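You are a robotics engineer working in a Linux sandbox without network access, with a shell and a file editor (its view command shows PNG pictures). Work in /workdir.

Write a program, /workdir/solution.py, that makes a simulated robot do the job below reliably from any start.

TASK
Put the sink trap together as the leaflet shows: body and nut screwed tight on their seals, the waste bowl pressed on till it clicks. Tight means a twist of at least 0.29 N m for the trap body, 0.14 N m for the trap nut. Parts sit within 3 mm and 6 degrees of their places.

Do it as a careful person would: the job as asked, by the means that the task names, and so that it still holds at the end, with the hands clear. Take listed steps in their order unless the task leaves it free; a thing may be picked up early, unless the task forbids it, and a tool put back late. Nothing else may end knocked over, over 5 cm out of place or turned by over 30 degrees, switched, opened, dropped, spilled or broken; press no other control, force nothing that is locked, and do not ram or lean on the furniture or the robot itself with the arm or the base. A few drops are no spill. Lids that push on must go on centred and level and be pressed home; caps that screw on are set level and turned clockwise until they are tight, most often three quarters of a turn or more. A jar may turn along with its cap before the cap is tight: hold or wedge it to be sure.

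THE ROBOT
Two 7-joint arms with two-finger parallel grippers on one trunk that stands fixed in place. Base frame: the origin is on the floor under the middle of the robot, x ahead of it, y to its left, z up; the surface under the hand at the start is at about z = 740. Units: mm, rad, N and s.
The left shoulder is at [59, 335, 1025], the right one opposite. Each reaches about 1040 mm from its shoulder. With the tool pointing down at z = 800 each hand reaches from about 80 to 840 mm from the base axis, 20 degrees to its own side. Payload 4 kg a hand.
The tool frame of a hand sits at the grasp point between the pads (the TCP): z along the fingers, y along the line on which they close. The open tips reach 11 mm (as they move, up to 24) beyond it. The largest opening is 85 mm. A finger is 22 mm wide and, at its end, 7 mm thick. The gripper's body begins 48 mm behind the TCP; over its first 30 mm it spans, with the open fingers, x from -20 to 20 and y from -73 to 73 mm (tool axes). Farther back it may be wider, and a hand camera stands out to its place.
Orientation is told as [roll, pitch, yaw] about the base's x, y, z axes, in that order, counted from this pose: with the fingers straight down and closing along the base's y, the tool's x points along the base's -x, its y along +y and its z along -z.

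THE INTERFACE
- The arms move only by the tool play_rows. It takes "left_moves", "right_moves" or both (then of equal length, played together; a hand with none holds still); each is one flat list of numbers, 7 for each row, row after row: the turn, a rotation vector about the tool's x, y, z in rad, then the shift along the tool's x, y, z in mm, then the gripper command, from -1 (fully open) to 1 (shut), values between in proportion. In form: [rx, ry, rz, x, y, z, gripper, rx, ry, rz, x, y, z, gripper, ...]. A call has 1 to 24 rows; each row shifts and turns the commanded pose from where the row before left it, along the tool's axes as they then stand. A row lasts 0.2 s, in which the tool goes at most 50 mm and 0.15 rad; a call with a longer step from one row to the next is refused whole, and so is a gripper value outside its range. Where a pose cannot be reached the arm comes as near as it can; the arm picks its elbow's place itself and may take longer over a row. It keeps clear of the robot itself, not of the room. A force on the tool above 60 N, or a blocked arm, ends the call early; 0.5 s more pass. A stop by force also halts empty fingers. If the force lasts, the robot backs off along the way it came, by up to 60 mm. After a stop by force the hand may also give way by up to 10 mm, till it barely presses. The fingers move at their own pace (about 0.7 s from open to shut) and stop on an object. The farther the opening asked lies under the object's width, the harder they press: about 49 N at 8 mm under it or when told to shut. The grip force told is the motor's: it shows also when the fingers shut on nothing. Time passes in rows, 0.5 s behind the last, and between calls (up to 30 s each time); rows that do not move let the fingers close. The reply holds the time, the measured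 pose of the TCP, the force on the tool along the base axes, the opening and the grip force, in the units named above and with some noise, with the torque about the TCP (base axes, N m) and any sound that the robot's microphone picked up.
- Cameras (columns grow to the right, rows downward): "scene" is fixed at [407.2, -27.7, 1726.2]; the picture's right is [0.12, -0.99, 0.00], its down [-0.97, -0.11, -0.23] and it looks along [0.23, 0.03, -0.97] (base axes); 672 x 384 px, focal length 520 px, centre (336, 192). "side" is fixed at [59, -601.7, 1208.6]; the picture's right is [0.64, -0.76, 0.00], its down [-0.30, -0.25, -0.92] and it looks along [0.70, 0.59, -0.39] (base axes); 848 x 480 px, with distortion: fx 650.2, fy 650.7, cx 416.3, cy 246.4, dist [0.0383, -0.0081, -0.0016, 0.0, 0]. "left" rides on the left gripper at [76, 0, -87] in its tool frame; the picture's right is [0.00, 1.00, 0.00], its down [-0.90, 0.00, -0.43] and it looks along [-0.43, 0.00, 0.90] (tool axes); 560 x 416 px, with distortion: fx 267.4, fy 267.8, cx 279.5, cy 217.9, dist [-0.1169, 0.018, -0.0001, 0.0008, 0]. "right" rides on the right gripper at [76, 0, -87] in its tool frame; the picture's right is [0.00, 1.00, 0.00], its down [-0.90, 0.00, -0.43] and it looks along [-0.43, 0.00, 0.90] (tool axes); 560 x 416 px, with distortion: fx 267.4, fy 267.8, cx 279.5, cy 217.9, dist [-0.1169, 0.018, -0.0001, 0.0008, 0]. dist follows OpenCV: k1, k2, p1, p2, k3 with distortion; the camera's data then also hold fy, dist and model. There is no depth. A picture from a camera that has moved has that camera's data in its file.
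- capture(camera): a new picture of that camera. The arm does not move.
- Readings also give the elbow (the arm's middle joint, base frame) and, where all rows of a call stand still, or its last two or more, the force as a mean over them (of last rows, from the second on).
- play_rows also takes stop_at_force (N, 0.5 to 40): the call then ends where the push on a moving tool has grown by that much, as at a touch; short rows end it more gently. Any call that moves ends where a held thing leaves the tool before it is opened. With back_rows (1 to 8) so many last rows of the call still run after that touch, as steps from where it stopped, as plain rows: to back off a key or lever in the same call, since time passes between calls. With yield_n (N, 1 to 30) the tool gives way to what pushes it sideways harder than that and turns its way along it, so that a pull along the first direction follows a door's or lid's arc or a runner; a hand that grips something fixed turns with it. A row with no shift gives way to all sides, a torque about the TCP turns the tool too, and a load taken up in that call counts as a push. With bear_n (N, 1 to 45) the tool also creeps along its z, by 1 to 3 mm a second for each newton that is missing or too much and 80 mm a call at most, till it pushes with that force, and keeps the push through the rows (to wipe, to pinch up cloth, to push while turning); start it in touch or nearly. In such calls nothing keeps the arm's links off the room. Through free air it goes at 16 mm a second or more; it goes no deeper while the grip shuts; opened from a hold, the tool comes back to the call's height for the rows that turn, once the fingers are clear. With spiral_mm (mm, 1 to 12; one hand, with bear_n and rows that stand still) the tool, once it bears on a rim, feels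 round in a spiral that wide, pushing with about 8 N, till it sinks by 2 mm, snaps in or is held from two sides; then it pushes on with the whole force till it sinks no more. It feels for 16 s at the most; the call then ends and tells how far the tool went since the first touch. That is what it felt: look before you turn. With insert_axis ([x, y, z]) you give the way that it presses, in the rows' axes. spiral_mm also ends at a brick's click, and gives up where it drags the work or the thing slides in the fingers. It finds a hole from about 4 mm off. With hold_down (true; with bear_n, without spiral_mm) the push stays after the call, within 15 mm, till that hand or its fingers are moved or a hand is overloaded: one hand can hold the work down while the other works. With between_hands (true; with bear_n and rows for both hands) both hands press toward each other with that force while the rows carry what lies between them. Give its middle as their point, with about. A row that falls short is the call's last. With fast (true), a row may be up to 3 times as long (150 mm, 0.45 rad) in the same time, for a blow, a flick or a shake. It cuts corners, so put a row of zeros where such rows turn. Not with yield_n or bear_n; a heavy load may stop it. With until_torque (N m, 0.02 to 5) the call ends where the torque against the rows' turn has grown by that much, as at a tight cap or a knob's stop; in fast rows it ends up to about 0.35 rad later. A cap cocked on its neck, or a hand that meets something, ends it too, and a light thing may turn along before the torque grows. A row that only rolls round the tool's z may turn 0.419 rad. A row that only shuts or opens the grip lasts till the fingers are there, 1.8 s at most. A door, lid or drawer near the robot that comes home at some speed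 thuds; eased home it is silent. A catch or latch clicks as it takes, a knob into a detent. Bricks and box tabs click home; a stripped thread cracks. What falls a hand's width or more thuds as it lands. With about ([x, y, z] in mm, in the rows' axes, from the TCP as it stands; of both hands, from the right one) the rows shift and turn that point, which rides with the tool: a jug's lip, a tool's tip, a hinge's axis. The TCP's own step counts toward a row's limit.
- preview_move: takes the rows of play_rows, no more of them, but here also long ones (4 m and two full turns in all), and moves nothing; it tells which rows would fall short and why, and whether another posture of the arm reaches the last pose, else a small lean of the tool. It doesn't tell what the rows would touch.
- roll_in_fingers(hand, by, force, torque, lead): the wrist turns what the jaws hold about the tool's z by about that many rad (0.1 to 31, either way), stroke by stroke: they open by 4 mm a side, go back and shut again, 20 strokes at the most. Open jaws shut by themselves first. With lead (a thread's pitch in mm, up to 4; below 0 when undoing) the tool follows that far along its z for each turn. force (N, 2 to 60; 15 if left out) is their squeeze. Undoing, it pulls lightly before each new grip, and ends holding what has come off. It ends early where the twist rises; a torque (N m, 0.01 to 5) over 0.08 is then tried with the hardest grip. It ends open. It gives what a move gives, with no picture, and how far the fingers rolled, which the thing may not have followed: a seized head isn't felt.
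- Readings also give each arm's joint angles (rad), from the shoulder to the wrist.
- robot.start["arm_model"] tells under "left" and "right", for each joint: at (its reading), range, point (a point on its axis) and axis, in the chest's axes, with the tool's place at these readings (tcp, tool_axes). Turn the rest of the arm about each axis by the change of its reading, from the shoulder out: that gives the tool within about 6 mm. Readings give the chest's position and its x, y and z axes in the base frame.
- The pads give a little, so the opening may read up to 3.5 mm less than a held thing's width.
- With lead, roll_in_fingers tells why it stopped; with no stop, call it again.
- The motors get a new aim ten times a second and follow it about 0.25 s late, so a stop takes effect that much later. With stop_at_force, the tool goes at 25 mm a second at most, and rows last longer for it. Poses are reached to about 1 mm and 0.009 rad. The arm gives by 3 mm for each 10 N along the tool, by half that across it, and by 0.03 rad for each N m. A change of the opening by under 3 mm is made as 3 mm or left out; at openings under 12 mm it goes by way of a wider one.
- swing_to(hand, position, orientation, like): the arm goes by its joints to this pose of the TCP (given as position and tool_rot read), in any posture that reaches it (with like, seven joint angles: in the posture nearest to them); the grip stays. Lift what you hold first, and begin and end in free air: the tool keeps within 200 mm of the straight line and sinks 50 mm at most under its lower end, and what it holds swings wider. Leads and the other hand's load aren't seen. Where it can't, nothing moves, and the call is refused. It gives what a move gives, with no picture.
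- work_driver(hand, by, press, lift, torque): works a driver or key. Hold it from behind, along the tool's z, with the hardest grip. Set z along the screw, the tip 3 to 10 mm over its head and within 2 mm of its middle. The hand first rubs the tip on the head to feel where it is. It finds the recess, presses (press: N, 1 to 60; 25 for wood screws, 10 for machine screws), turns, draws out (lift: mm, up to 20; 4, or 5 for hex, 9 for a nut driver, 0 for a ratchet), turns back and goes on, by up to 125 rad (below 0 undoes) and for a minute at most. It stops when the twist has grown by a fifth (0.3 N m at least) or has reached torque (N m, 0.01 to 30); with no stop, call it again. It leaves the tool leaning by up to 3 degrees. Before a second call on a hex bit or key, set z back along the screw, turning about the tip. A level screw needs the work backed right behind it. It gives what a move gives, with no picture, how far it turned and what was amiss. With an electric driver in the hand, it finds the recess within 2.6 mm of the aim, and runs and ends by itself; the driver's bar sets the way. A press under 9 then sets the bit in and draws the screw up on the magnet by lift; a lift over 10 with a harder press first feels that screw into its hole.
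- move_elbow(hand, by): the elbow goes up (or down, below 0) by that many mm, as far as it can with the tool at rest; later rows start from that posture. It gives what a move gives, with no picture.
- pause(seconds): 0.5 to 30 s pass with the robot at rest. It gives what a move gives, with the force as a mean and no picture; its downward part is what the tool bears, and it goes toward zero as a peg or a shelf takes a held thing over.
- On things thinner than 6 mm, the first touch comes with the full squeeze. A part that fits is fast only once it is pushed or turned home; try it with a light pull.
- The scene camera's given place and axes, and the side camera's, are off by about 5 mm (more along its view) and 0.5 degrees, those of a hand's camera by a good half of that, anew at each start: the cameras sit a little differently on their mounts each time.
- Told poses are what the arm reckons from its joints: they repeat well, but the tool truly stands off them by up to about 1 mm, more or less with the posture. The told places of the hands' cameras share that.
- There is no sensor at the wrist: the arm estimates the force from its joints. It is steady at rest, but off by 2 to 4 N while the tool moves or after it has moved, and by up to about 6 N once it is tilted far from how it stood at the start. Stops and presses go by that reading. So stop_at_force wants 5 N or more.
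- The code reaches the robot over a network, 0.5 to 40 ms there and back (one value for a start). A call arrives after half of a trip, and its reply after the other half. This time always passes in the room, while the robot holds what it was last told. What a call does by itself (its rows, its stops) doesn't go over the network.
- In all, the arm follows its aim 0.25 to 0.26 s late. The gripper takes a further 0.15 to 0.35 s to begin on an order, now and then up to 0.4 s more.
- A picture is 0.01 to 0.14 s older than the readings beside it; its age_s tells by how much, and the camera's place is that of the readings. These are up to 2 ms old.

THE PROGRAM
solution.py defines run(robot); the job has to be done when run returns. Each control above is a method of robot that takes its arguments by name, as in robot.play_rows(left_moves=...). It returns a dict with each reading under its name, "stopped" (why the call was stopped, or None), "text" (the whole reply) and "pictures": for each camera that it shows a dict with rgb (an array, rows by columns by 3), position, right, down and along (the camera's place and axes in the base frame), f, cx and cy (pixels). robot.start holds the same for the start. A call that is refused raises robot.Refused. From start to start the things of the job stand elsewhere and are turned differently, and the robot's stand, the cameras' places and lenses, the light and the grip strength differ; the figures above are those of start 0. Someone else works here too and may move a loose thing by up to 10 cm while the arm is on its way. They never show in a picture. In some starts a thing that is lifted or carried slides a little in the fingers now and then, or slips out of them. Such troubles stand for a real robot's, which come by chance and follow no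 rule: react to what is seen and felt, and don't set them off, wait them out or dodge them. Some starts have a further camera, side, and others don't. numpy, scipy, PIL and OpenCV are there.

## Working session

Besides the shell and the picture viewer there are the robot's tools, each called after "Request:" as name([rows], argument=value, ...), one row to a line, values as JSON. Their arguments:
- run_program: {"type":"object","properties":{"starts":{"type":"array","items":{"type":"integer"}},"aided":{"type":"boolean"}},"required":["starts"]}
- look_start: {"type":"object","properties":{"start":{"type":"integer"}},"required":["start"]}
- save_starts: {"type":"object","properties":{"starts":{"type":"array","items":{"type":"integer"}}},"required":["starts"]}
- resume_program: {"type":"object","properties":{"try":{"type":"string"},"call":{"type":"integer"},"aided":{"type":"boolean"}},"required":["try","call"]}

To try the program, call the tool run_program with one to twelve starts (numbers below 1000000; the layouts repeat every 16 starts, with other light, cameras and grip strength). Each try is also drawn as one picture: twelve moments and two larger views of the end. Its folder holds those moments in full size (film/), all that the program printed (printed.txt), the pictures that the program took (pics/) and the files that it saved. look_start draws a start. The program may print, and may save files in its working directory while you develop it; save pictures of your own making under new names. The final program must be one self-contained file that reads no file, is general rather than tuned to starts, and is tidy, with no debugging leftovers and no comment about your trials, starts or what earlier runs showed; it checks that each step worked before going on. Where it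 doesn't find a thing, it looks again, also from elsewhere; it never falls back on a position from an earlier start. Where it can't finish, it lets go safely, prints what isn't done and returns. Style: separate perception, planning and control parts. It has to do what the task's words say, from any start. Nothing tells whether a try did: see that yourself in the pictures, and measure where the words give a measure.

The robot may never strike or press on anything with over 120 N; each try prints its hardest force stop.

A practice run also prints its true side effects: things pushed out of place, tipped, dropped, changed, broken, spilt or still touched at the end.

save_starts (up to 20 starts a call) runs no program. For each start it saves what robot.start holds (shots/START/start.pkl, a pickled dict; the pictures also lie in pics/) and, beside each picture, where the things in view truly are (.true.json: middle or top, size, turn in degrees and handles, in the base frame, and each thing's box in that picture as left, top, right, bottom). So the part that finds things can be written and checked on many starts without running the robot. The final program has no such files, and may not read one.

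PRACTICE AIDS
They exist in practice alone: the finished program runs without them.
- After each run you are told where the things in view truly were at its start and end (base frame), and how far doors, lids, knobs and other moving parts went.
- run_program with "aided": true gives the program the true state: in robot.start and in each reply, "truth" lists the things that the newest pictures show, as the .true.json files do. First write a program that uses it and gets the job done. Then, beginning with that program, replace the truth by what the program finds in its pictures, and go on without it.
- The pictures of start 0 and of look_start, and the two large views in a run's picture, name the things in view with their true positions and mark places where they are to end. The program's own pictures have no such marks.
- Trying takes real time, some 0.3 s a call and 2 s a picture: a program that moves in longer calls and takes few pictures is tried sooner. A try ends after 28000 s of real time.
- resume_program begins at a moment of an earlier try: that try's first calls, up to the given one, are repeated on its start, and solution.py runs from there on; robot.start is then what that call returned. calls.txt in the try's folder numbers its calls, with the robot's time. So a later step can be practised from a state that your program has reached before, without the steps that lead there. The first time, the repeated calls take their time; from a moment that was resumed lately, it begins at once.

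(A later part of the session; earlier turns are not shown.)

Request:
run_program(starts=[16,17,18,19,20,21,23,24,25,29,30,31], aided=true)

```text
start 16: the program ran to its end; ended at 892 s after 543 calls; force stops 0; side effects: none; picture: runs/043_start16/film.png
truly, at the start (base frame, mm): trap cup middle [624.0, -96.0, 767.0], turned -7.0 degrees; cup seal middle [598.0, 141.0, 754.0], turned -92.0 degrees; dip pipe middle [697.0, 123.0, 794.0], turned -92.0 degrees; pipe seal middle [602.0, 237.0, 755.0], turned -92.0 degrees; waste strainer middle [702.0, -248.0, 752.0], turned -96.0 degrees; waste stopper middle [597.0, -332.0, 760.0], turned -96.0 degrees; trap body middle [693.0, 217.0, 781.0], turned -92.0 degrees; trap nut middle [607.0, -236.0, 755.0], turned -96.0 degrees; waste bowl middle [693.0, -339.0, 765.0], turned -96.0 degrees; parts tray middle [650.0, -289.0, 746.0], turned -96.0 degrees; parts tray middle [648.0, 187.0, 746.0], turned -92.0 degrees
truly, at the end (base frame, mm): trap cup middle [418.0, 0.0, 767.0], turned -7.0 degrees; cup seal middle [419.0, -1.0, 779.0], turned 149.0 degrees; dip pipe middle [418.0, 0.0, 861.0], turned -94.0 degrees; pipe seal middle [418.0, 0.0, 858.0], turned -92.0 degrees; waste strainer middle [418.0, 0.0, 932.0], turned -98.0 degrees; waste stopper middle [419.0, 1.0, 942.0], turned -98.0 degrees; trap body middle [418.0, -14.0, 818.0], turned -92.0 degrees; trap nut middle [418.0, 0.0, 854.0], turned -100.0 degrees; waste bowl middle [418.0, 0.0, 916.0], turned -98.0 degrees; parts tray middle [650.0, -289.0, 746.0], turned -96.0 degrees; parts tray middle [643.0, 166.0, 746.0], turned -90.0 degrees
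fit cup seal: the jaws did not shut on the cup seal as they should
fit cup seal: the jaws did not shut on the cup seal as they should
The trap body is tight: 0.60 N m.
The trap nut is tight: 0.53 N m.
The trap is put together.

start 17: the program ran to its end; ended at 863 s after 505 calls; force stops 0; side effects: none; picture: runs/043_start17/film.png
truly, at the start (base frame, mm): trap cup middle [539.0, -64.0, 767.0], turned 4.0 degrees; cup seal middle [553.0, 78.0, 754.0], turned -86.0 degrees; dip pipe middle [654.0, 70.0, 794.0], turned -86.0 degrees; pipe seal middle [547.0, 173.0, 755.0], turned -86.0 degrees; waste strainer middle [633.0, -284.0, 752.0], turned -93.0 degrees; waste stopper middle [532.0, -372.0, 760.0], turned -93.0 degrees; trap body middle [639.0, 164.0, 781.0], turned -86.0 degrees; trap nut middle [537.0, -276.0, 755.0], turned -93.0 degrees; waste bowl middle [628.0, -376.0, 765.0], turned -93.0 degrees; parts tray middle [583.0, -327.0, 746.0], turned -93.0 degrees; parts tray middle [598.0, 129.0, 746.0], turned -86.0 degrees
truly, at the end (base frame, mm): trap cup middle [418.0, 1.0, 767.0], turned -5.0 degrees; cup seal middle [419.0, 1.0, 779.0], turned -133.0 degrees; dip pipe middle [418.0, 1.0, 861.0], turned -99.0 degrees; pipe seal middle [418.0, 1.0, 858.0], turned -99.0 degrees; waste strainer middle [418.0, 1.0, 932.0], turned -93.0 degrees; waste stopper middle [419.0, 2.0, 942.0], turned -94.0 degrees; trap body middle [417.0, -12.0, 818.0], turned -98.0 degrees; trap nut middle [418.0, 1.0, 854.0], turned -109.0 degrees; waste bowl middle [418.0, 1.0, 916.0], turned -93.0 degrees; parts tray middle [583.0, -327.0, 746.0], turned -93.0 degrees; parts tray middle [598.0, 128.0, 746.0], turned -86.0 degrees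; leaflet middle [835.0, -124.0, 873.0], turned -86.0 degrees
fit cup seal: the cup seal slipped out of the fingers
The trap body is tight: 0.52 N m.
The trap nut is tight: 0.42 N m.
The trap is put together.

start 18: the program ran to its end; ended at 830 s after 477 calls; force stops 0; side effects: none; picture: runs/043_start18/film.png
truly, at the start (base frame, mm): trap cup middle [598.0, -34.0, 767.0], turned -38.0 degrees; cup seal middle [579.0, 167.0, 754.0], turned -105.0 degrees; dip pipe middle [671.0, 127.0, 794.0], turned -105.0 degrees; pipe seal middle [604.0, 259.0, 755.0], turned -105.0 degrees; waste strainer middle [685.0, -195.0, 752.0], turned -83.0 degrees; waste stopper middle [602.0, -301.0, 760.0], turned -83.0 degrees; trap body middle [689.0, 220.0, 781.0], turned -105.0 degrees; trap nut middle [590.0, -206.0, 755.0], turned -83.0 degrees; waste bowl middle [697.0, -287.0, 765.0], turned -83.0 degrees; parts tray middle [644.0, -247.0, 746.0], turned -83.0 degrees; parts tray middle [638.0, 200.0, 746.0], turned -105.0 degrees
truly, at the end (base frame, mm): trap cup middle [423.0, -1.0, 767.0], turned -22.0 degrees; cup seal middle [423.0, -1.0, 779.0], turned -89.0 degrees; dip pipe middle [423.0, -1.0, 861.0], turned -101.0 degrees; pipe seal middle [423.0, -1.0, 858.0], turned -106.0 degrees; waste strainer middle [423.0, -1.0, 932.0], turned -101.0 degrees; waste stopper middle [423.0, 0.0, 942.0], turned -79.0 degrees; trap body middle [423.0, -14.0, 818.0], turned -89.0 degrees; trap nut middle [423.0, -1.0, 854.0], turned -83.0 degrees; waste bowl middle [423.0, -1.0, 916.0], turned -79.0 degrees; parts tray middle [638.0, 200.0, 746.0], turned -106.0 degrees; parts tray middle [644.0, -247.0, 746.0], turned -83.0 degrees
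The trap body is tight: 0.58 N m.
The trap nut is tight: 0.41 N m.
fit strainer: the waste strainer is no longer where it was
The trap is put together.

start 19: the program ran to its end; ended at 833 s after 486 calls; force stops 0; side effects: none; picture: runs/043_start19/film.png
truly, at the start (base frame, mm): trap cup middle [625.0, 40.0, 767.0], turned 70.0 degrees; cup seal middle [587.0, 227.0, 754.0], turned -90.0 degrees; dip pipe middle [687.0, 213.0, 794.0], turned -90.0 degrees; pipe seal middle [587.0, 323.0, 755.0], turned -90.0 degrees; waste strainer middle [683.0, -129.0, 752.0], turned -90.0 degrees; waste stopper middle [587.0, -223.0, 760.0], turned -90.0 degrees; trap body middle [679.0, 308.0, 781.0], turned -90.0 degrees; trap nut middle [587.0, -127.0, 755.0], turned -90.0 degrees; waste bowl middle [683.0, -221.0, 765.0], turned -90.0 degrees; parts tray middle [635.0, -175.0, 746.0], turned -90.0 degrees; parts tray middle [635.0, 275.0, 746.0], turned -90.0 degrees
truly, at the end (base frame, mm): trap cup middle [421.0, 0.0, 767.0], turned 72.0 degrees; cup seal middle [422.0, -1.0, 779.0], turned -88.0 degrees; dip pipe middle [421.0, 0.0, 861.0], turned -88.0 degrees; pipe seal middle [421.0, -1.0, 858.0], turned -87.0 degrees; waste strainer middle [421.0, 0.0, 932.0], turned -90.0 degrees; waste stopper middle [422.0, 1.0, 942.0], turned -89.0 degrees; trap body middle [421.0, -14.0, 818.0], turned -91.0 degrees; trap nut middle [421.0, 0.0, 854.0], turned -91.0 degrees; waste bowl middle [421.0, 0.0, 916.0], turned -90.0 degrees; parts tray middle [635.0, 275.0, 746.0], turned -90.0 degrees; parts tray middle [635.0, -174.0, 746.0], turned -90.0 degrees
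The trap body is tight: 0.57 N m.
The trap nut is tight: 0.40 N m.
The trap is put together.

start 20: the program ran to its end; ended at 857 s after 505 calls; force stops 0; side effects: none; picture: runs/043_start20/film.png
truly, at the start (base frame, mm): trap cup middle [622.0, 25.0, 767.0], turned -168.0 degrees; cup seal middle [619.0, 204.0, 754.0], turned -77.0 degrees; dip pipe middle [720.0, 213.0, 794.0], turned -77.0 degrees; pipe seal middle [597.0, 297.0, 755.0], turned -77.0 degrees; waste strainer middle [686.0, -174.0, 752.0], turned -91.0 degrees; waste stopper middle [589.0, -267.0, 760.0], turned -91.0 degrees; trap body middle [691.0, 303.0, 781.0], turned -77.0 degrees; trap nut middle [590.0, -171.0, 755.0], turned -91.0 degrees; waste bowl middle [685.0, -266.0, 765.0], turned -91.0 degrees; parts tray middle [638.0, -219.0, 746.0], turned -91.0 degrees; parts tray middle [655.0, 261.0, 746.0], turned -77.0 degrees
truly, at the end (base frame, mm): trap cup middle [420.0, 0.0, 767.0], turned 171.0 degrees; cup seal middle [420.0, 0.0, 779.0], turned -99.0 degrees; dip pipe middle [420.0, 0.0, 861.0], turned -93.0 degrees; pipe seal middle [420.0, 0.0, 858.0], turned -92.0 degrees; waste strainer middle [420.0, 0.0, 932.0], turned -91.0 degrees; waste stopper middle [420.0, 1.0, 942.0], turned -91.0 degrees; trap body middle [418.0, -13.0, 818.0], turned -100.0 degrees; trap nut middle [420.0, 0.0, 854.0], turned -122.0 degrees; waste bowl middle [420.0, 0.0, 916.0], turned -91.0 degrees; parts tray middle [638.0, -219.0, 746.0], turned -91.0 degrees; parts tray middle [655.0, 261.0, 746.0], turned -77.0 degrees
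The trap body is tight: 0.60 N m.
fit nut: the trap nut is no longer where it was
The trap nut is tight: 0.34 N m.
The trap is put together.

start 21: the program ran to its end; ended at 908 s after 517 calls; force stops 0; side effects: none; picture: runs/043_start21/film.png
truly, at the start (base frame, mm): trap cup middle [596.0, -35.0, 767.0], turned -6.0 degrees; cup seal middle [600.0, 167.0, 754.0], turned -86.0 degrees; dip pipe middle [700.0, 161.0, 794.0], turned -86.0 degrees; pipe seal middle [592.0, 263.0, 755.0], turned -86.0 degrees; waste strainer middle [687.0, -201.0, 752.0], turned -90.0 degrees; waste stopper middle [590.0, -295.0, 760.0], turned -90.0 degrees; trap body middle [685.0, 255.0, 781.0], turned -86.0 degrees; trap nut middle [591.0, -199.0, 755.0], turned -90.0 degrees; waste bowl middle [686.0, -293.0, 765.0], turned -90.0 degrees; parts tray middle [644.0, 219.0, 746.0], turned -86.0 degrees; parts tray middle [639.0, -247.0, 746.0], turned -90.0 degrees
truly, at the end (base frame, mm): trap cup middle [423.0, 0.0, 767.0], turned -13.0 degrees; cup seal middle [423.0, -1.0, 779.0], turned -88.0 degrees; dip pipe middle [422.0, 0.0, 861.0], turned -91.0 degrees; pipe seal middle [423.0, -1.0, 858.0], turned -91.0 degrees; waste strainer middle [423.0, 0.0, 932.0], turned -90.0 degrees; waste stopper middle [423.0, 0.0, 942.0], turned -91.0 degrees; trap body middle [423.0, -14.0, 818.0], turned -90.0 degrees; trap nut middle [423.0, 0.0, 854.0], turned -90.0 degrees; waste bowl middle [422.0, 0.0, 916.0], turned -90.0 degrees; parts tray middle [639.0, -247.0, 746.0], turned -90.0 degrees; parts tray middle [644.0, 219.0, 746.0], turned -86.0 degrees
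set out cup: the trap cup is not in the fingers
fit body: the trap body slipped out of the fingers
The trap body is tight: 0.56 N m.
The trap nut is tight: 0.34 N m.
The trap is put together.

start 23: the program ran to its end; ended at 898 s after 515 calls; force stops 0; side effects: none; picture: runs/043_start23/film.png
truly, at the start (base frame, mm): trap cup middle [543.0, 25.0, 767.0], turned -78.0 degrees; cup seal middle [598.0, 173.0, 754.0], turned -105.0 degrees; dip pipe middle [691.0, 134.0, 794.0], turned -105.0 degrees; pipe seal middle [622.0, 266.0, 755.0], turned -105.0 degrees; waste strainer middle [683.0, -179.0, 752.0], turned -90.0 degrees; waste stopper middle [587.0, -273.0, 760.0], turned -90.0 degrees; trap body middle [707.0, 228.0, 781.0], turned -105.0 degrees; trap nut middle [587.0, -177.0, 755.0], turned -90.0 degrees; waste bowl middle [683.0, -271.0, 765.0], turned -90.0 degrees; parts tray middle [656.0, 208.0, 746.0], turned -105.0 degrees; parts tray middle [635.0, -225.0, 746.0], turned -90.0 degrees
truly, at the end (base frame, mm): trap cup middle [420.0, 1.0, 767.0], turned -59.0 degrees; cup seal middle [421.0, 1.0, 779.0], turned -83.0 degrees; dip pipe middle [419.0, 1.0, 861.0], turned -105.0 degrees; pipe seal middle [419.0, 0.0, 858.0], turned -104.0 degrees; waste strainer middle [419.0, 1.0, 932.0], turned -90.0 degrees; waste stopper middle [420.0, 2.0, 942.0], turned -89.0 degrees; trap body middle [420.0, -13.0, 818.0], turned -86.0 degrees; trap nut middle [420.0, 1.0, 854.0], turned -19.0 degrees; waste bowl middle [419.0, 1.0, 916.0], turned -90.0 degrees; parts tray middle [635.0, -226.0, 746.0], turned -90.0 degrees; parts tray middle [656.0, 208.0, 746.0], turned -105.0 degrees
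The trap body is tight: 0.55 N m.
fit nut: the trap nut is no longer where it was
The trap nut is tight: 0.49 N m.
The trap is put together.

start 24: the program ran to its end; ended at 829 s after 492 calls; force stops 0; side effects: none; picture: runs/043_start24/film.png
truly, at the start (base frame, mm): trap cup middle [632.0, -28.0, 767.0], turned -149.0 degrees; cup seal middle [571.0, 191.0, 754.0], turned -109.0 degrees; dip pipe middle [661.0, 145.0, 794.0], turned -109.0 degrees; pipe seal middle [602.0, 282.0, 755.0], turned -109.0 degrees; waste strainer middle [678.0, -195.0, 752.0], turned -85.0 degrees; waste stopper middle [590.0, -297.0, 760.0], turned -85.0 degrees; trap body middle [684.0, 237.0, 781.0], turned -109.0 degrees; trap nut middle [583.0, -201.0, 755.0], turned -85.0 degrees; waste bowl middle [686.0, -287.0, 765.0], turned -85.0 degrees; parts tray middle [634.0, -245.0, 746.0], turned -85.0 degrees; parts tray middle [632.0, 221.0, 746.0], turned -109.0 degrees
truly, at the end (base frame, mm): trap cup middle [419.0, 1.0, 767.0], turned -127.0 degrees; cup seal middle [420.0, 2.0, 779.0], turned -87.0 degrees; dip pipe middle [420.0, 1.0, 861.0], turned -110.0 degrees; pipe seal middle [420.0, 1.0, 858.0], turned -110.0 degrees; waste strainer middle [419.0, 0.0, 932.0], turned -85.0 degrees; waste stopper middle [420.0, 1.0, 942.0], turned -86.0 degrees; trap body middle [420.0, -12.0, 818.0], turned -90.0 degrees; trap nut middle [419.0, 1.0, 854.0], turned -85.0 degrees; waste bowl middle [420.0, 1.0, 916.0], turned -84.0 degrees; parts tray middle [632.0, 221.0, 746.0], turned -109.0 degrees; parts tray middle [634.0, -245.0, 746.0], turned -85.0 degrees
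The trap body is tight: 0.55 N m.
The trap nut is tight: 0.40 N m.
The trap is put together.

start 25: the program ran to its end; ended at 855 s after 499 calls; force stops 0; side effects: none; picture: runs/043_start25/film.png
truly, at the start (base frame, mm): trap cup middle [587.0, 71.0, 767.0], turned 73.0 degrees; cup seal middle [547.0, 267.0, 754.0], turned -77.0 degrees; dip pipe middle [648.0, 276.0, 794.0], turned -77.0 degrees; pipe seal middle [526.0, 361.0, 755.0], turned -77.0 degrees; waste strainer middle [636.0, -116.0, 752.0], turned -97.0 degrees; waste stopper middle [529.0, -198.0, 760.0], turned -97.0 degrees; trap body middle [619.0, 366.0, 781.0], turned -77.0 degrees; trap nut middle [541.0, -102.0, 755.0], turned -97.0 degrees; waste bowl middle [625.0, -208.0, 765.0], turned -97.0 degrees; parts tray middle [583.0, -156.0, 746.0], turned -97.0 degrees; parts tray middle [583.0, 325.0, 746.0], turned -77.0 degrees; leaflet middle [848.0, 158.0, 873.0], turned -83.0 degrees
truly, at the end (base frame, mm): trap cup middle [419.0, 1.0, 767.0], turned 60.0 degrees; cup seal middle [419.0, 0.0, 779.0], turned -92.0 degrees; dip pipe middle [418.0, 1.0, 861.0], turned -81.0 degrees; pipe seal middle [419.0, 1.0, 858.0], turned -81.0 degrees; waste strainer middle [419.0, 1.0, 932.0], turned -98.0 degrees; waste stopper middle [420.0, 1.0, 942.0], turned -97.0 degrees; trap body middle [418.0, -13.0, 818.0], turned -93.0 degrees; trap nut middle [419.0, 1.0, 854.0], turned -101.0 degrees; waste bowl middle [418.0, 1.0, 916.0], turned -7.0 degrees; parts tray middle [583.0, 325.0, 746.0], turned -77.0 degrees; parts tray middle [583.0, -155.0, 746.0], turned -97.0 degrees; leaflet middle [848.0, 158.0, 873.0], turned -83.0 degrees
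The trap body is tight: 0.62 N m.
The trap nut is tight: 0.46 N m.
fit bowl: the waste bowl is no longer where it was
The trap is put together.

start 29: the program ran to its end; ended at 894 s after 514 calls; force stops 0; side effects: none; picture: runs/043_start29/film.png
truly, at the start (base frame, mm): trap cup middle [571.0, 38.0, 767.0], turned -63.0 degrees; cup seal middle [585.0, 184.0, 754.0], turned -87.0 degrees; dip pipe middle [686.0, 176.0, 794.0], turned -87.0 degrees; pipe seal middle [580.0, 280.0, 755.0], turned -87.0 degrees; waste strainer middle [683.0, -179.0, 752.0], turned -90.0 degrees; waste stopper middle [587.0, -273.0, 760.0], turned -90.0 degrees; trap body middle [672.0, 270.0, 781.0], turned -87.0 degrees; trap nut middle [587.0, -177.0, 755.0], turned -90.0 degrees; waste bowl middle [683.0, -271.0, 765.0], turned -90.0 degrees; parts tray middle [635.0, -225.0, 746.0], turned -90.0 degrees; parts tray middle [630.0, 235.0, 746.0], turned -87.0 degrees
truly, at the end (base frame, mm): trap cup middle [419.0, 2.0, 767.0], turned -72.0 degrees; cup seal middle [420.0, 2.0, 779.0], turned -94.0 degrees; dip pipe middle [419.0, 3.0, 861.0], turned -93.0 degrees; pipe seal middle [419.0, 2.0, 858.0], turned -96.0 degrees; waste strainer middle [419.0, 3.0, 932.0], turned -91.0 degrees; waste stopper middle [420.0, 3.0, 942.0], turned -90.0 degrees; trap body middle [417.0, -11.0, 818.0], turned -99.0 degrees; trap nut middle [419.0, 2.0, 854.0], turned -103.0 degrees; waste bowl middle [419.0, 3.0, 916.0], turned -91.0 degrees; parts tray middle [630.0, 235.0, 746.0], turned -87.0 degrees; parts tray middle [635.0, -224.0, 746.0], turned -90.0 degrees
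The trap body is tight: 0.54 N m.
The trap nut is tight: 0.41 N m.
fit bowl: the waste bowl is no longer where it was
The trap is put together.

start 30: the program ran to its end; ended at 936 s after 529 calls; force stops 0; side effects: none; picture: runs/043_start30/film.png
truly, at the start (base frame, mm): trap cup middle [617.0, 65.0, 767.0], turned -12.0 degrees; cup seal middle [637.0, 273.0, 754.0], turned -105.0 degrees; dip pipe middle [730.0, 235.0, 794.0], turned -105.0 degrees; pipe seal middle [661.0, 366.0, 755.0], turned -105.0 degrees; waste strainer middle [731.0, -65.0, 752.0], turned -80.0 degrees; waste stopper middle [654.0, -175.0, 760.0], turned -80.0 degrees; trap body middle [746.0, 328.0, 781.0], turned -105.0 degrees; trap nut middle [636.0, -80.0, 755.0], turned -80.0 degrees; waste bowl middle [748.0, -155.0, 765.0], turned -80.0 degrees; parts tray middle [696.0, 308.0, 746.0], turned -105.0 degrees; parts tray middle [692.0, -119.0, 746.0], turned -80.0 degrees
truly, at the end (base frame, mm): trap cup middle [419.0, 2.0, 767.0], turned 4.0 degrees; cup seal middle [420.0, 2.0, 779.0], turned -87.0 degrees; dip pipe middle [419.0, 2.0, 861.0], turned -107.0 degrees; pipe seal middle [419.0, 1.0, 858.0], turned -107.0 degrees; waste strainer middle [419.0, 2.0, 932.0], turned -79.0 degrees; waste stopper middle [419.0, 3.0, 942.0], turned -79.0 degrees; trap body middle [418.0, -12.0, 818.0], turned -92.0 degrees; trap nut middle [419.0, 2.0, 854.0], turned -98.0 degrees; waste bowl middle [419.0, 2.0, 916.0], turned -79.0 degrees; parts tray middle [696.0, 308.0, 746.0], turned -105.0 degrees; parts tray middle [692.0, -120.0, 746.0], turned -80.0 degrees
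The trap body is tight: 0.53 N m.
The trap nut is tight: 0.55 N m.
fit stopper: the waste stopper slipped out of the fingers
The trap is put together.

start 31: the program ran to its end; ended at 819 s after 479 calls; force stops 0; side effects: none; picture: runs/043_start31/film.png
truly, at the start (base frame, mm): trap cup middle [616.0, -132.0, 767.0], turned 102.0 degrees; cup seal middle [538.0, 93.0, 754.0], turned -109.0 degrees; dip pipe middle [628.0, 47.0, 794.0], turned -109.0 degrees; pipe seal middle [569.0, 183.0, 755.0], turned -109.0 degrees; waste strainer middle [642.0, -299.0, 752.0], turned -85.0 degrees; waste stopper middle [553.0, -401.0, 760.0], turned -85.0 degrees; trap body middle [651.0, 139.0, 781.0], turned -109.0 degrees; trap nut middle [546.0, -305.0, 755.0], turned -85.0 degrees; waste bowl middle [649.0, -391.0, 765.0], turned -85.0 degrees; parts tray middle [597.0, -349.0, 746.0], turned -85.0 degrees; parts tray middle [599.0, 123.0, 746.0], turned -109.0 degrees
truly, at the end (base frame, mm): trap cup middle [422.0, 1.0, 767.0], turned 122.0 degrees; cup seal middle [421.0, 2.0, 779.0], turned -87.0 degrees; dip pipe middle [421.0, 1.0, 861.0], turned -112.0 degrees; pipe seal middle [422.0, 1.0, 858.0], turned -111.0 degrees; waste strainer middle [422.0, 1.0, 932.0], turned -85.0 degrees; waste stopper middle [421.0, 2.0, 942.0], turned -85.0 degrees; trap body middle [421.0, -13.0, 818.0], turned -91.0 degrees; trap nut middle [422.0, 1.0, 854.0], turned -87.0 degrees; waste bowl middle [421.0, 1.0, 916.0], turned -84.0 degrees; parts tray middle [597.0, -349.0, 746.0], turned -85.0 degrees; parts tray middle [599.0, 123.0, 746.0], turned -109.0 degrees; leaflet middle [855.0, -105.0, 873.0], turned -85.0 degrees
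The trap body is tight: 0.59 N m.
The trap nut is tight: 0.42 N m.
The trap is put together.
```

```bash
cd /workdir; awk '/===== fit_cup_seal/{f=1} /===== fit_body/{f=0} f' runs/043_start16/log.txt | cut -c1-230; awk -F'[][ ]+' '$2>=55 && $2<=125' runs/043_start16/moves.txt | cut -c1-170
```

```text
[ 52  110.7] ===== fit_cup_seal
[ 57  121.5]   find_near 057l 0.1s: seal 0.88 [597.7 140.8 752.6] tilt0.0 err[-0.3 -0.2  0.9] tt0
[ 62  128.2]   find_near 062l 0.1s: seal 0.75 [598.4 141.7 752. ] tilt0.0 err[0.4 0.7 0.3] tt0
[ 67  133.3] TROUBLE the jaws did not shut on the cup seal as they should
[ 67  133.3] >>> fit cup seal: the jaws did not shut on the cup seal as they should
[ 71  138.3] ===== fit_cup_seal
[ 78  144.2]   search 074l,076l,078l 0.7s: seal 0.54 [612.7 131.8 744.1] tilt0.0 err[ 1.7 -0.2 -4.6] tt9
[ 78  144.2]   d_leaning 074l,076l,078l 0.3s: seal 0.83 [611.  131.6 748.5] tilt8.8 err[ 0.4 -0.4 -0.2] tt9
[ 83  152.9]   find_near 083l 0.1s: seal 0.75 [611.2 131.8 748.4] tilt8.8 err[ 0.5 -0.2 -0.2] tt9
[ 87  157.3] TROUBLE the jaws did not shut on the cup seal as they should
[ 87  157.3] >>> fit cup seal: the jaws did not shut on the cup seal as they should
[ 91  162.2] ===== fit_cup_seal
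[ 98  169.4]   search 094l,096l,098l 0.4s: seal 0.47 [608.3 125.4 742. ] tilt0.0 err[ 2.3  0.4 -8.7] tt14
[ 98  169.4]   d_leaning 094l,096l,098l 0.5s: seal 0.88 [605.6 124.9 750.9] tilt12.7 err[-0.1  0.3  0.2] tt14
[104  182.4]   find_near 104l 0.1s: seal 0.78 [606.  124.8 750.9] tilt12.7 err[0.3 0.3 0.2] tt14
[114  196.3]   _and_load 113l,114r 0.3s: trap 0.72 [420.6   0.4 739.9] tilt0.0 err[ 0.6  0.4 -0.1] tt0 || seal 0.77 [416.9  -0.5 806.6] tilt1.0 err[ 0.9  0.5 -0.1] tt1
[117  197.8]   _and_load 116l,117r 0.5s: trap 0.76 [420.8   0.3 739.8] tilt0.0 err[ 0.8  0.3 -0.2] tt0 || seal 0.76 [421.1   0.3 797.9] tilt0.0 err[ 1.1  0.3 -0.7] tt0
[122  201.9]   and_rider 121l,122r 0.5s: trap 0.78 [420.4   0.4 739.8] tilt0.0 err[ 0.4  0.4 -0.2] tt0 || seal 0.76 [420.7   0.7 791. ] tilt3.2 err[ 0.7  0.6 -0.7] tt3
   ! [129  213.6] play l n3  [421.4, 0.4, 801.1] [-0.002, 0.0, 0.071] F[-0.4, 0.7, 1.3] T0.12 g51.2 stopped in row 3 (left hand): the held thing left the tool; the commanded pose is now the measured one 
[134  216.9]   and_rider 133l,134r 1.0s: trap 0.77 [420.2  -0.1 739.9] tilt0.0 err[ 1.2 -0.1 -0.1] tt0 || seal 0.60 [421.   -0.4 776.5] tilt4.0 err[ 0.1  0.5 -0.1] tt0
[ 55  118.4] play r n7  [416.9, -113.8, 830.0] [-0.011, 1.424, -1.578] F[0.3, 1.7, 2.1] T0.15 g84.4   j[-0.806, 1.419, -0.771, 2.012, -0.806, 0.698, 2.772]
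[ 56  121.5] play l n12  [595.2, 140.4, 890.2] [0.002, -0.004, 0.002] F[-0.5, 0.9, 0.3] T0.26 g85.2   j[-0.033, 0.874, -0.777, 1.26, 0.609, 1.239, 2.388]
[ 59  123.0] play l n1  [595.1, 140.1, 890.4] [0.002, -0.005, 0.0] F[-0.4, 0.9, 0.2] T0.24 g18.4   j[-0.031, 0.874, -0.777, 1.26, 0.609, 1.237, 2.388]
[ 60  124.1] play l n3  [597.9, 166.8, 890.1] [0.0, -0.005, 0.0] F[-1.4, 0.3, 1.5] T0.08 g18.4   j[-0.087, 0.864, -0.782, 1.286, 0.609, 1.225, 2.428]
[ 61  128.2] play l n18 {'stop_at_force': 10.0} [598.0, 166.9, 801.5] [-0.005, 0.0, 0.0] F[0.2, 1.4, 1.1] T0.13 g18.4   j[-0.075, 0.976, -0.721, 1.374, 0.679, 1.044, 2.37
[ 63  129.1] play l n1  [598.3, 167.6, 801.6] [-0.004, 0.009, 0.002] F[0.3, 1.3, 0.6] T-0.04 g18.4   j[-0.075, 0.981, -0.723, 1.361, 0.674, 1.059, 2.382]
[ 64  130.6] play l n5 {'stop_at_force': 7.0} [597.9, 167.6, 777.0] [0.004, -0.002, 0.0] F[-1.3, 1.0, 1.2] T0.29 g18.4   j[-0.063, 1.007, -0.695, 1.389, 0.705, 1.0, 2.354
[ 65  131.3] play l n1  [598.1, 167.0, 777.4] [0.002, -0.003, 0.0] F[-1.3, 0.8, 0.9] T0.16 g18.4   j[-0.061, 1.007, -0.696, 1.388, 0.703, 1.0, 2.354]
[ 66  132.0] play l n1  [598.8, 168.0, 778.5] [0.002, -0.003, 0.0] F[-1.2, 1.2, 0.3] T0.09 g18.4   j[-0.065, 1.005, -0.696, 1.386, 0.703, 1.002, 2.356]
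[ 67  133.3] play l n1  [598.7, 167.7, 778.9] [-0.001, 0.004, 0.0] F[-0.9, 1.9, 1.1] T0.22 g0.0   j[-0.066, 1.009, -0.702, 1.379, 0.696, 1.011, 2.365]
[ 68  134.4] play l n1  [598.6, 168.1, 779.4] [-0.001, 0.004, 0.0] F[-0.6, 3.0, 2.2] T0.16 g17.6   j[-0.068, 1.009, -0.702, 1.379, 0.696, 1.012, 2.367]
[ 69  135.3] play l n2  [598.6, 167.2, 786.7] [-0.001, 0.004, 0.0] F[-1.3, 1.6, 1.6] T0.15 g18.0   j[-0.068, 0.998, -0.709, 1.374, 0.689, 1.025, 2.37]
[ 70  137.3] play l n7  [597.8, 167.4, 890.1] [-0.003, 0.004, 0.0] F[-0.7, 0.9, 0.8] T0.09 g18.0   j[-0.089, 0.866, -0.778, 1.278, 0.599, 1.234, 2.44]
[ 71  138.3] paus r n0 {'seconds': 0.5} [416.8, -114.2, 830.2] [-0.014, 1.421, -1.581] F[0.2, 1.5, 2.1] T0.17 g84.8   j[-0.806, 1.417, -0.771, 2.014, -0.806, 0.696, 2.77]
[ 72  139.8] play l n1  [598.1, 168.3, 889.6] [-0.001, 0.005, 0.0] F[-0.9, 1.2, 1.3] T-0.02 g85.2   j[-0.091, 0.867, -0.778, 1.278, 0.599, 1.234, 2.442]
[ 73  141.1] play l n4  [578.9, 212.3, 889.6] [0.0, 0.0, -0.002] F[0.4, 1.4, 0.4] T0.0 g85.2   j[-0.201, 0.81, -0.794, 1.408, 0.595, 1.171, 2.473]
[ 75  142.9] play l n6  [578.8, 71.3, 889.6] [0.004, 0.0, -0.002] F[0.8, 1.3, 0.9] T0.01 g85.2   j[0.117, 0.895, -0.752, 1.199, 0.597, 1.265, 2.295]
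[ 77  144.2] play l n4  [598.2, 142.3, 890.1] [0.0, 0.0, -0.002] F[-0.3, 2.0, 0.9] T0.19 g85.2   j[-0.03, 0.876, -0.763, 1.246, 0.595, 1.244, 2.41]
[ 80  146.5] play l n1  [598.2, 141.9, 890.0] [0.002, 0.0, -0.002] F[-0.3, 2.1, 0.9] T0.19 g18.0   j[-0.028, 0.876, -0.763, 1.244, 0.595, 1.244, 2.409]
[ 81  148.8] play l n9  [604.0, 151.4, 889.5] [0.094, 0.117, 0.607] F[0.4, 0.2, -0.1] T0.13 g18.0   j[0.045, 0.948, -0.621, 1.021, 0.438, 1.442, 1.97]
[ 82  152.9] play l n18 {'stop_at_force': 10.0} [604.5, 151.8, 800.7] [0.101, 0.122, 0.608] F[0.9, 2.0, 1.0] T0.26 g18.0   j[0.047, 1.054, -0.586, 1.101, 0.476, 1.272, 1.
[ 84  153.7] play l n1  [604.6, 151.9, 800.1] [0.101, 0.121, 0.608] F[0.6, 2.0, 0.9] T0.24 g18.0   j[0.047, 1.054, -0.586, 1.103, 0.476, 1.269, 1.946]
[ 85  155.2] play l n5 {'stop_at_force': 7.0} [601.0, 153.0, 778.0] [0.099, 0.121, 0.608] F[0.6, 1.7, 3.0] T0.02 g18.0   j[0.045, 1.075, -0.578, 1.138, 0.489, 1.216, 1.93
[ 86  156.0] play l n1  [601.1, 152.9, 778.0] [0.099, 0.121, 0.608] F[-0.4, 2.0, 4.7] T0.03 g17.6   j[0.045, 1.075, -0.578, 1.138, 0.489, 1.216, 1.936]
[ 87  157.3] play l n1  [600.5, 153.1, 775.2] [0.099, 0.121, 0.608] F[0.5, 1.0, 0.5] T0.13 g2.8   j[0.044, 1.077, -0.576, 1.141, 0.489, 1.211, 1.936]
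[ 88  158.4] play l n1  [600.5, 153.1, 775.2] [0.099, 0.121, 0.608] F[0.5, 0.9, 0.6] T0.11 g20.8   j[0.044, 1.077, -0.576, 1.141, 0.489, 1.211, 1.936]
[ 89  159.3] play l n2  [601.8, 152.7, 783.6] [0.099, 0.121, 0.608] F[0.1, 1.5, 0.1] T0.28 g20.8   j[0.045, 1.068, -0.579, 1.131, 0.485, 1.229, 1.939]
[ 90  161.2] play l n7  [601.2, 152.1, 890.6] [0.098, 0.12, 0.606] F[0.6, 0.8, 0.9] T0.03 g20.8   j[0.047, 0.942, -0.614, 1.026, 0.429, 1.443, 1.972]
[ 91  162.2] paus r n0 {'seconds': 0.5} [417.0, -114.3, 830.1] [-0.014, 1.421, -1.583] F[0.3, 1.8, 1.5] T0.3 g84.4   j[-0.806, 1.417, -0.771, 2.014, -0.806, 0.696, 2.77]
[ 92  164.0] play l n1  [601.0, 152.4, 889.5] [0.101, 0.112, 0.602] F[-0.3, 0.7, 1.1] T0.12 g85.2   j[0.051, 0.939, -0.613, 1.033, 0.435, 1.438, 1.97]
[ 93  166.3] play l n9  [592.0, 201.6, 890.6] [-0.003, -0.005, 0.002] F[0.8, 1.9, -0.8] T0.15 g85.2   j[-0.169, 0.834, -0.787, 1.353, 0.599, 1.192, 2.473]
[ 95  168.1] play l n6  [590.8, 62.0, 889.2] [0.002, 0.0, -0.004] F[1.8, 2.1, 0.8] T0.11 g85.2   j[0.141, 0.925, -0.745, 1.131, 0.6, 1.293, 2.309]
[ 97  169.4] play l n4  [611.5, 132.4, 890.7] [-0.002, -0.002, -0.002] F[-0.6, 1.5, 0.5] T0.1 g85.2   j[0.0, 0.906, -0.756, 1.175, 0.599, 1.274, 2.421]
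[100  171.7] play l n1  [611.3, 131.5, 889.9] [0.0, -0.002, -0.002] F[-1.0, 1.7, -0.3] T0.21 g18.4   j[0.003, 0.908, -0.754, 1.175, 0.599, 1.274, 2.419]
[101  175.0] play l n14  [600.7, 125.3, 889.6] [0.105, 0.047, 1.103] F[0.0, 1.5, -0.2] T0.15 g18.4   j[0.126, 0.908, -0.51, 1.052, 0.354, 1.374, 1.471]
[102  178.3] play l n14  [590.2, 119.1, 889.5] [0.203, 0.086, 2.208] F[0.8, 1.0, -0.8] T-0.04 g18.4   j[0.084, 0.824, -0.365, 1.197, 0.054, 1.199, 0.578]
[103  182.4] play l n18 {'stop_at_force': 10.0} [591.6, 119.3, 804.7] [0.206, 0.096, 2.208] F[0.1, 1.8, 0.1] T0.12 g18.4   j[0.079, 0.93, -0.353, 1.285, 0.07, 1.005, 0.60
[105  183.2] play l n1  [591.5, 119.4, 805.1] [0.197, 0.091, 2.208] F[-0.1, 1.9, 0.5] T0.07 g18.4   j[0.086, 0.927, -0.347, 1.286, 0.075, 1.005, 0.595]
[106  183.9] play l n1  [590.2, 119.7, 804.9] [0.197, 0.091, 2.208] F[0.8, 1.8, 0.1] T-0.02 g18.4   j[0.086, 0.925, -0.347, 1.29, 0.073, 1.002, 0.597]
[107  185.5] play l n5 {'stop_at_force': 7.0} [588.5, 114.8, 780.9] [0.211, 0.087, 2.208] F[-0.3, 1.7, 1.2] T0.13 g18.4   j[0.093, 0.967, -0.346, 1.292, 0.075, 0.969, 0.5
[108  186.2] play l n1  [588.1, 115.0, 780.8] [0.206, 0.096, 2.208] F[0.3, 1.6, 0.3] T0.09 g18.4   j[0.089, 0.962, -0.347, 1.306, 0.075, 0.953, 0.599]
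[109  187.5] play l n1  [588.2, 115.0, 780.8] [0.206, 0.096, 2.208] F[0.5, 1.6, 0.4] T0.09 g5.6   j[0.089, 0.962, -0.347, 1.306, 0.075, 0.953, 0.599]
[110  188.8] play l n4  [588.0, 114.9, 798.4] [0.206, 0.096, 2.208] F[0.4, 1.4, -0.7] T0.01 g5.6   j[0.087, 0.935, -0.351, 1.299, 0.07, 0.986, 0.595]
[111  192.6] play l n16  [477.6, 56.9, 798.2] [0.073, 0.033, 0.785] F[0.4, 0.5, -0.2] T-0.09 g5.6   j[0.236, 0.871, -0.579, 1.538, 0.504, 0.969, 1.386]
[112  196.3] play l n16  [417.0, 25.4, 832.4] [0.007, 0.003, 0.007] F[-0.8, 2.0, 0.2] T-0.05 g5.6   j[0.227, 0.791, -0.787, 1.702, 0.67, 0.948, 1.855]
[115  197.8] play l n3  [421.0, 26.5, 823.2] [-0.007, 0.008, 0.0] F[0.5, 1.1, -0.3] T0.03 g5.6   j[0.213, 0.81, -0.784, 1.707, 0.681, 0.923, 1.869]
[118  199.4] play l n4 {'stop_at_force': 5.0} [421.2, 26.5, 818.3] [-0.007, 0.008, 0.0] F[-0.1, 1.5, 0.8] T-0.02 g5.6   j[0.216, 0.817, -0.778, 1.71, 0.688, 0.913, 1.864]
[119  200.5] play l n1  [421.2, 26.5, 818.3] [-0.007, 0.008, 0.0] F[0.0, 1.5, 0.9] T-0.02 g18.0   j[0.216, 0.817, -0.778, 1.71, 0.688, 0.911, 1.864]
[120  201.9] play l n4  [420.9, 26.7, 842.7] [-0.007, 0.008, 0.0] F[-0.3, 1.3, 0.1] T0.18 g18.0   j[0.201, 0.78, -0.808, 1.691, 0.654, 0.963, 1.888]
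[123  203.3] play l n1  [420.9, 26.6, 842.7] [-0.007, 0.008, 0.0] F[-0.4, 1.3, 0.1] T0.17 g50.8   j[0.201, 0.78, -0.808, 1.689, 0.653, 0.965, 1.89]
[124  204.0] play l n1  [421.2, 26.9, 842.6] [-0.006, 0.009, 0.066] F[0.5, 0.8, 0.4] T0.04 g50.8   j[0.208, 0.775, -0.792, 1.689, 0.639, 0.958, 1.836]
[125  205.3] play l n4  [420.7, 0.1, 821.4] [-0.002, 0.0, 0.066] F[0.2, 1.9, 0.6] T-0.07 g50.8   j[0.291, 0.827, -0.752, 1.649, 0.672, 0.941, 1.782]
```

```bash
cd /workdir; ls; ls dev src runs | head -120; wc -l src/*
```

```text
dev
pics
runs
shots
solution.py
src
start0
view
dev:
ba.py
base.py
build.py
cams.pkl
crop.py
cu.py
e1.py
e10.py
e11.py
e12.py
e13.py
e14.py
e15.py
e16.py
e17.py
e18.py
e19.py
e2.py
e20.py
e21.py
e22.py
e23.py
e24.py
e3.py
e4.py
e5.py
e6.py
e7.py
e8.py
e9.py
ed.py
geo.py
hook.py
ik.py
last.sh
m1.py
m2.py
m3.py
m4.py
mos.py
seg.sh
sf.py
showfit.py
src_v1
src_v2
src_v3
t1.py
t2.py
t3.py
t4.py
t5.py
t6.py
t7.py
t8.py
t9.py
vt.py
x_probe.py
x_ring.py

runs:
002_start3
003_start3
004_start3
005_start3
006_start3
007_start3
008_start3
009_start3
010_start3
011_start3
012_start13
012_start5
013_start0
013_start11
013_start15
013_start3
013_start7
013_start9
014_start3
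015_start13
015_start5
016_start5
017_start5
018_start5
019_start5
020_start5
021_start5
022_start5
023_start5
024_start5
025_start5
026_start5
027_start5
028_start5
029_start5
030_start5
031_start5
032_start5
033_start5
034_start5
035_start0
035_start3
035_start8
036_start0
037_start0
038_start0
038_start1
038_start10
038_start11
038_start12
038_start2
038_start3
038_start4
038_start6
038_start7
038_start8
038_start9
039_start8
040_start11
   14 src/00_head.py
  109 src/10_geometry.py
  262 src/20_models.py
  217 src/30_vision.py
  214 src/35_find.py
  127 src/38_bench.py
  251 src/40_control.py
  225 src/50_plan.py
  428 src/55_skills.py
  243 src/60_job.py
 2090 total
```

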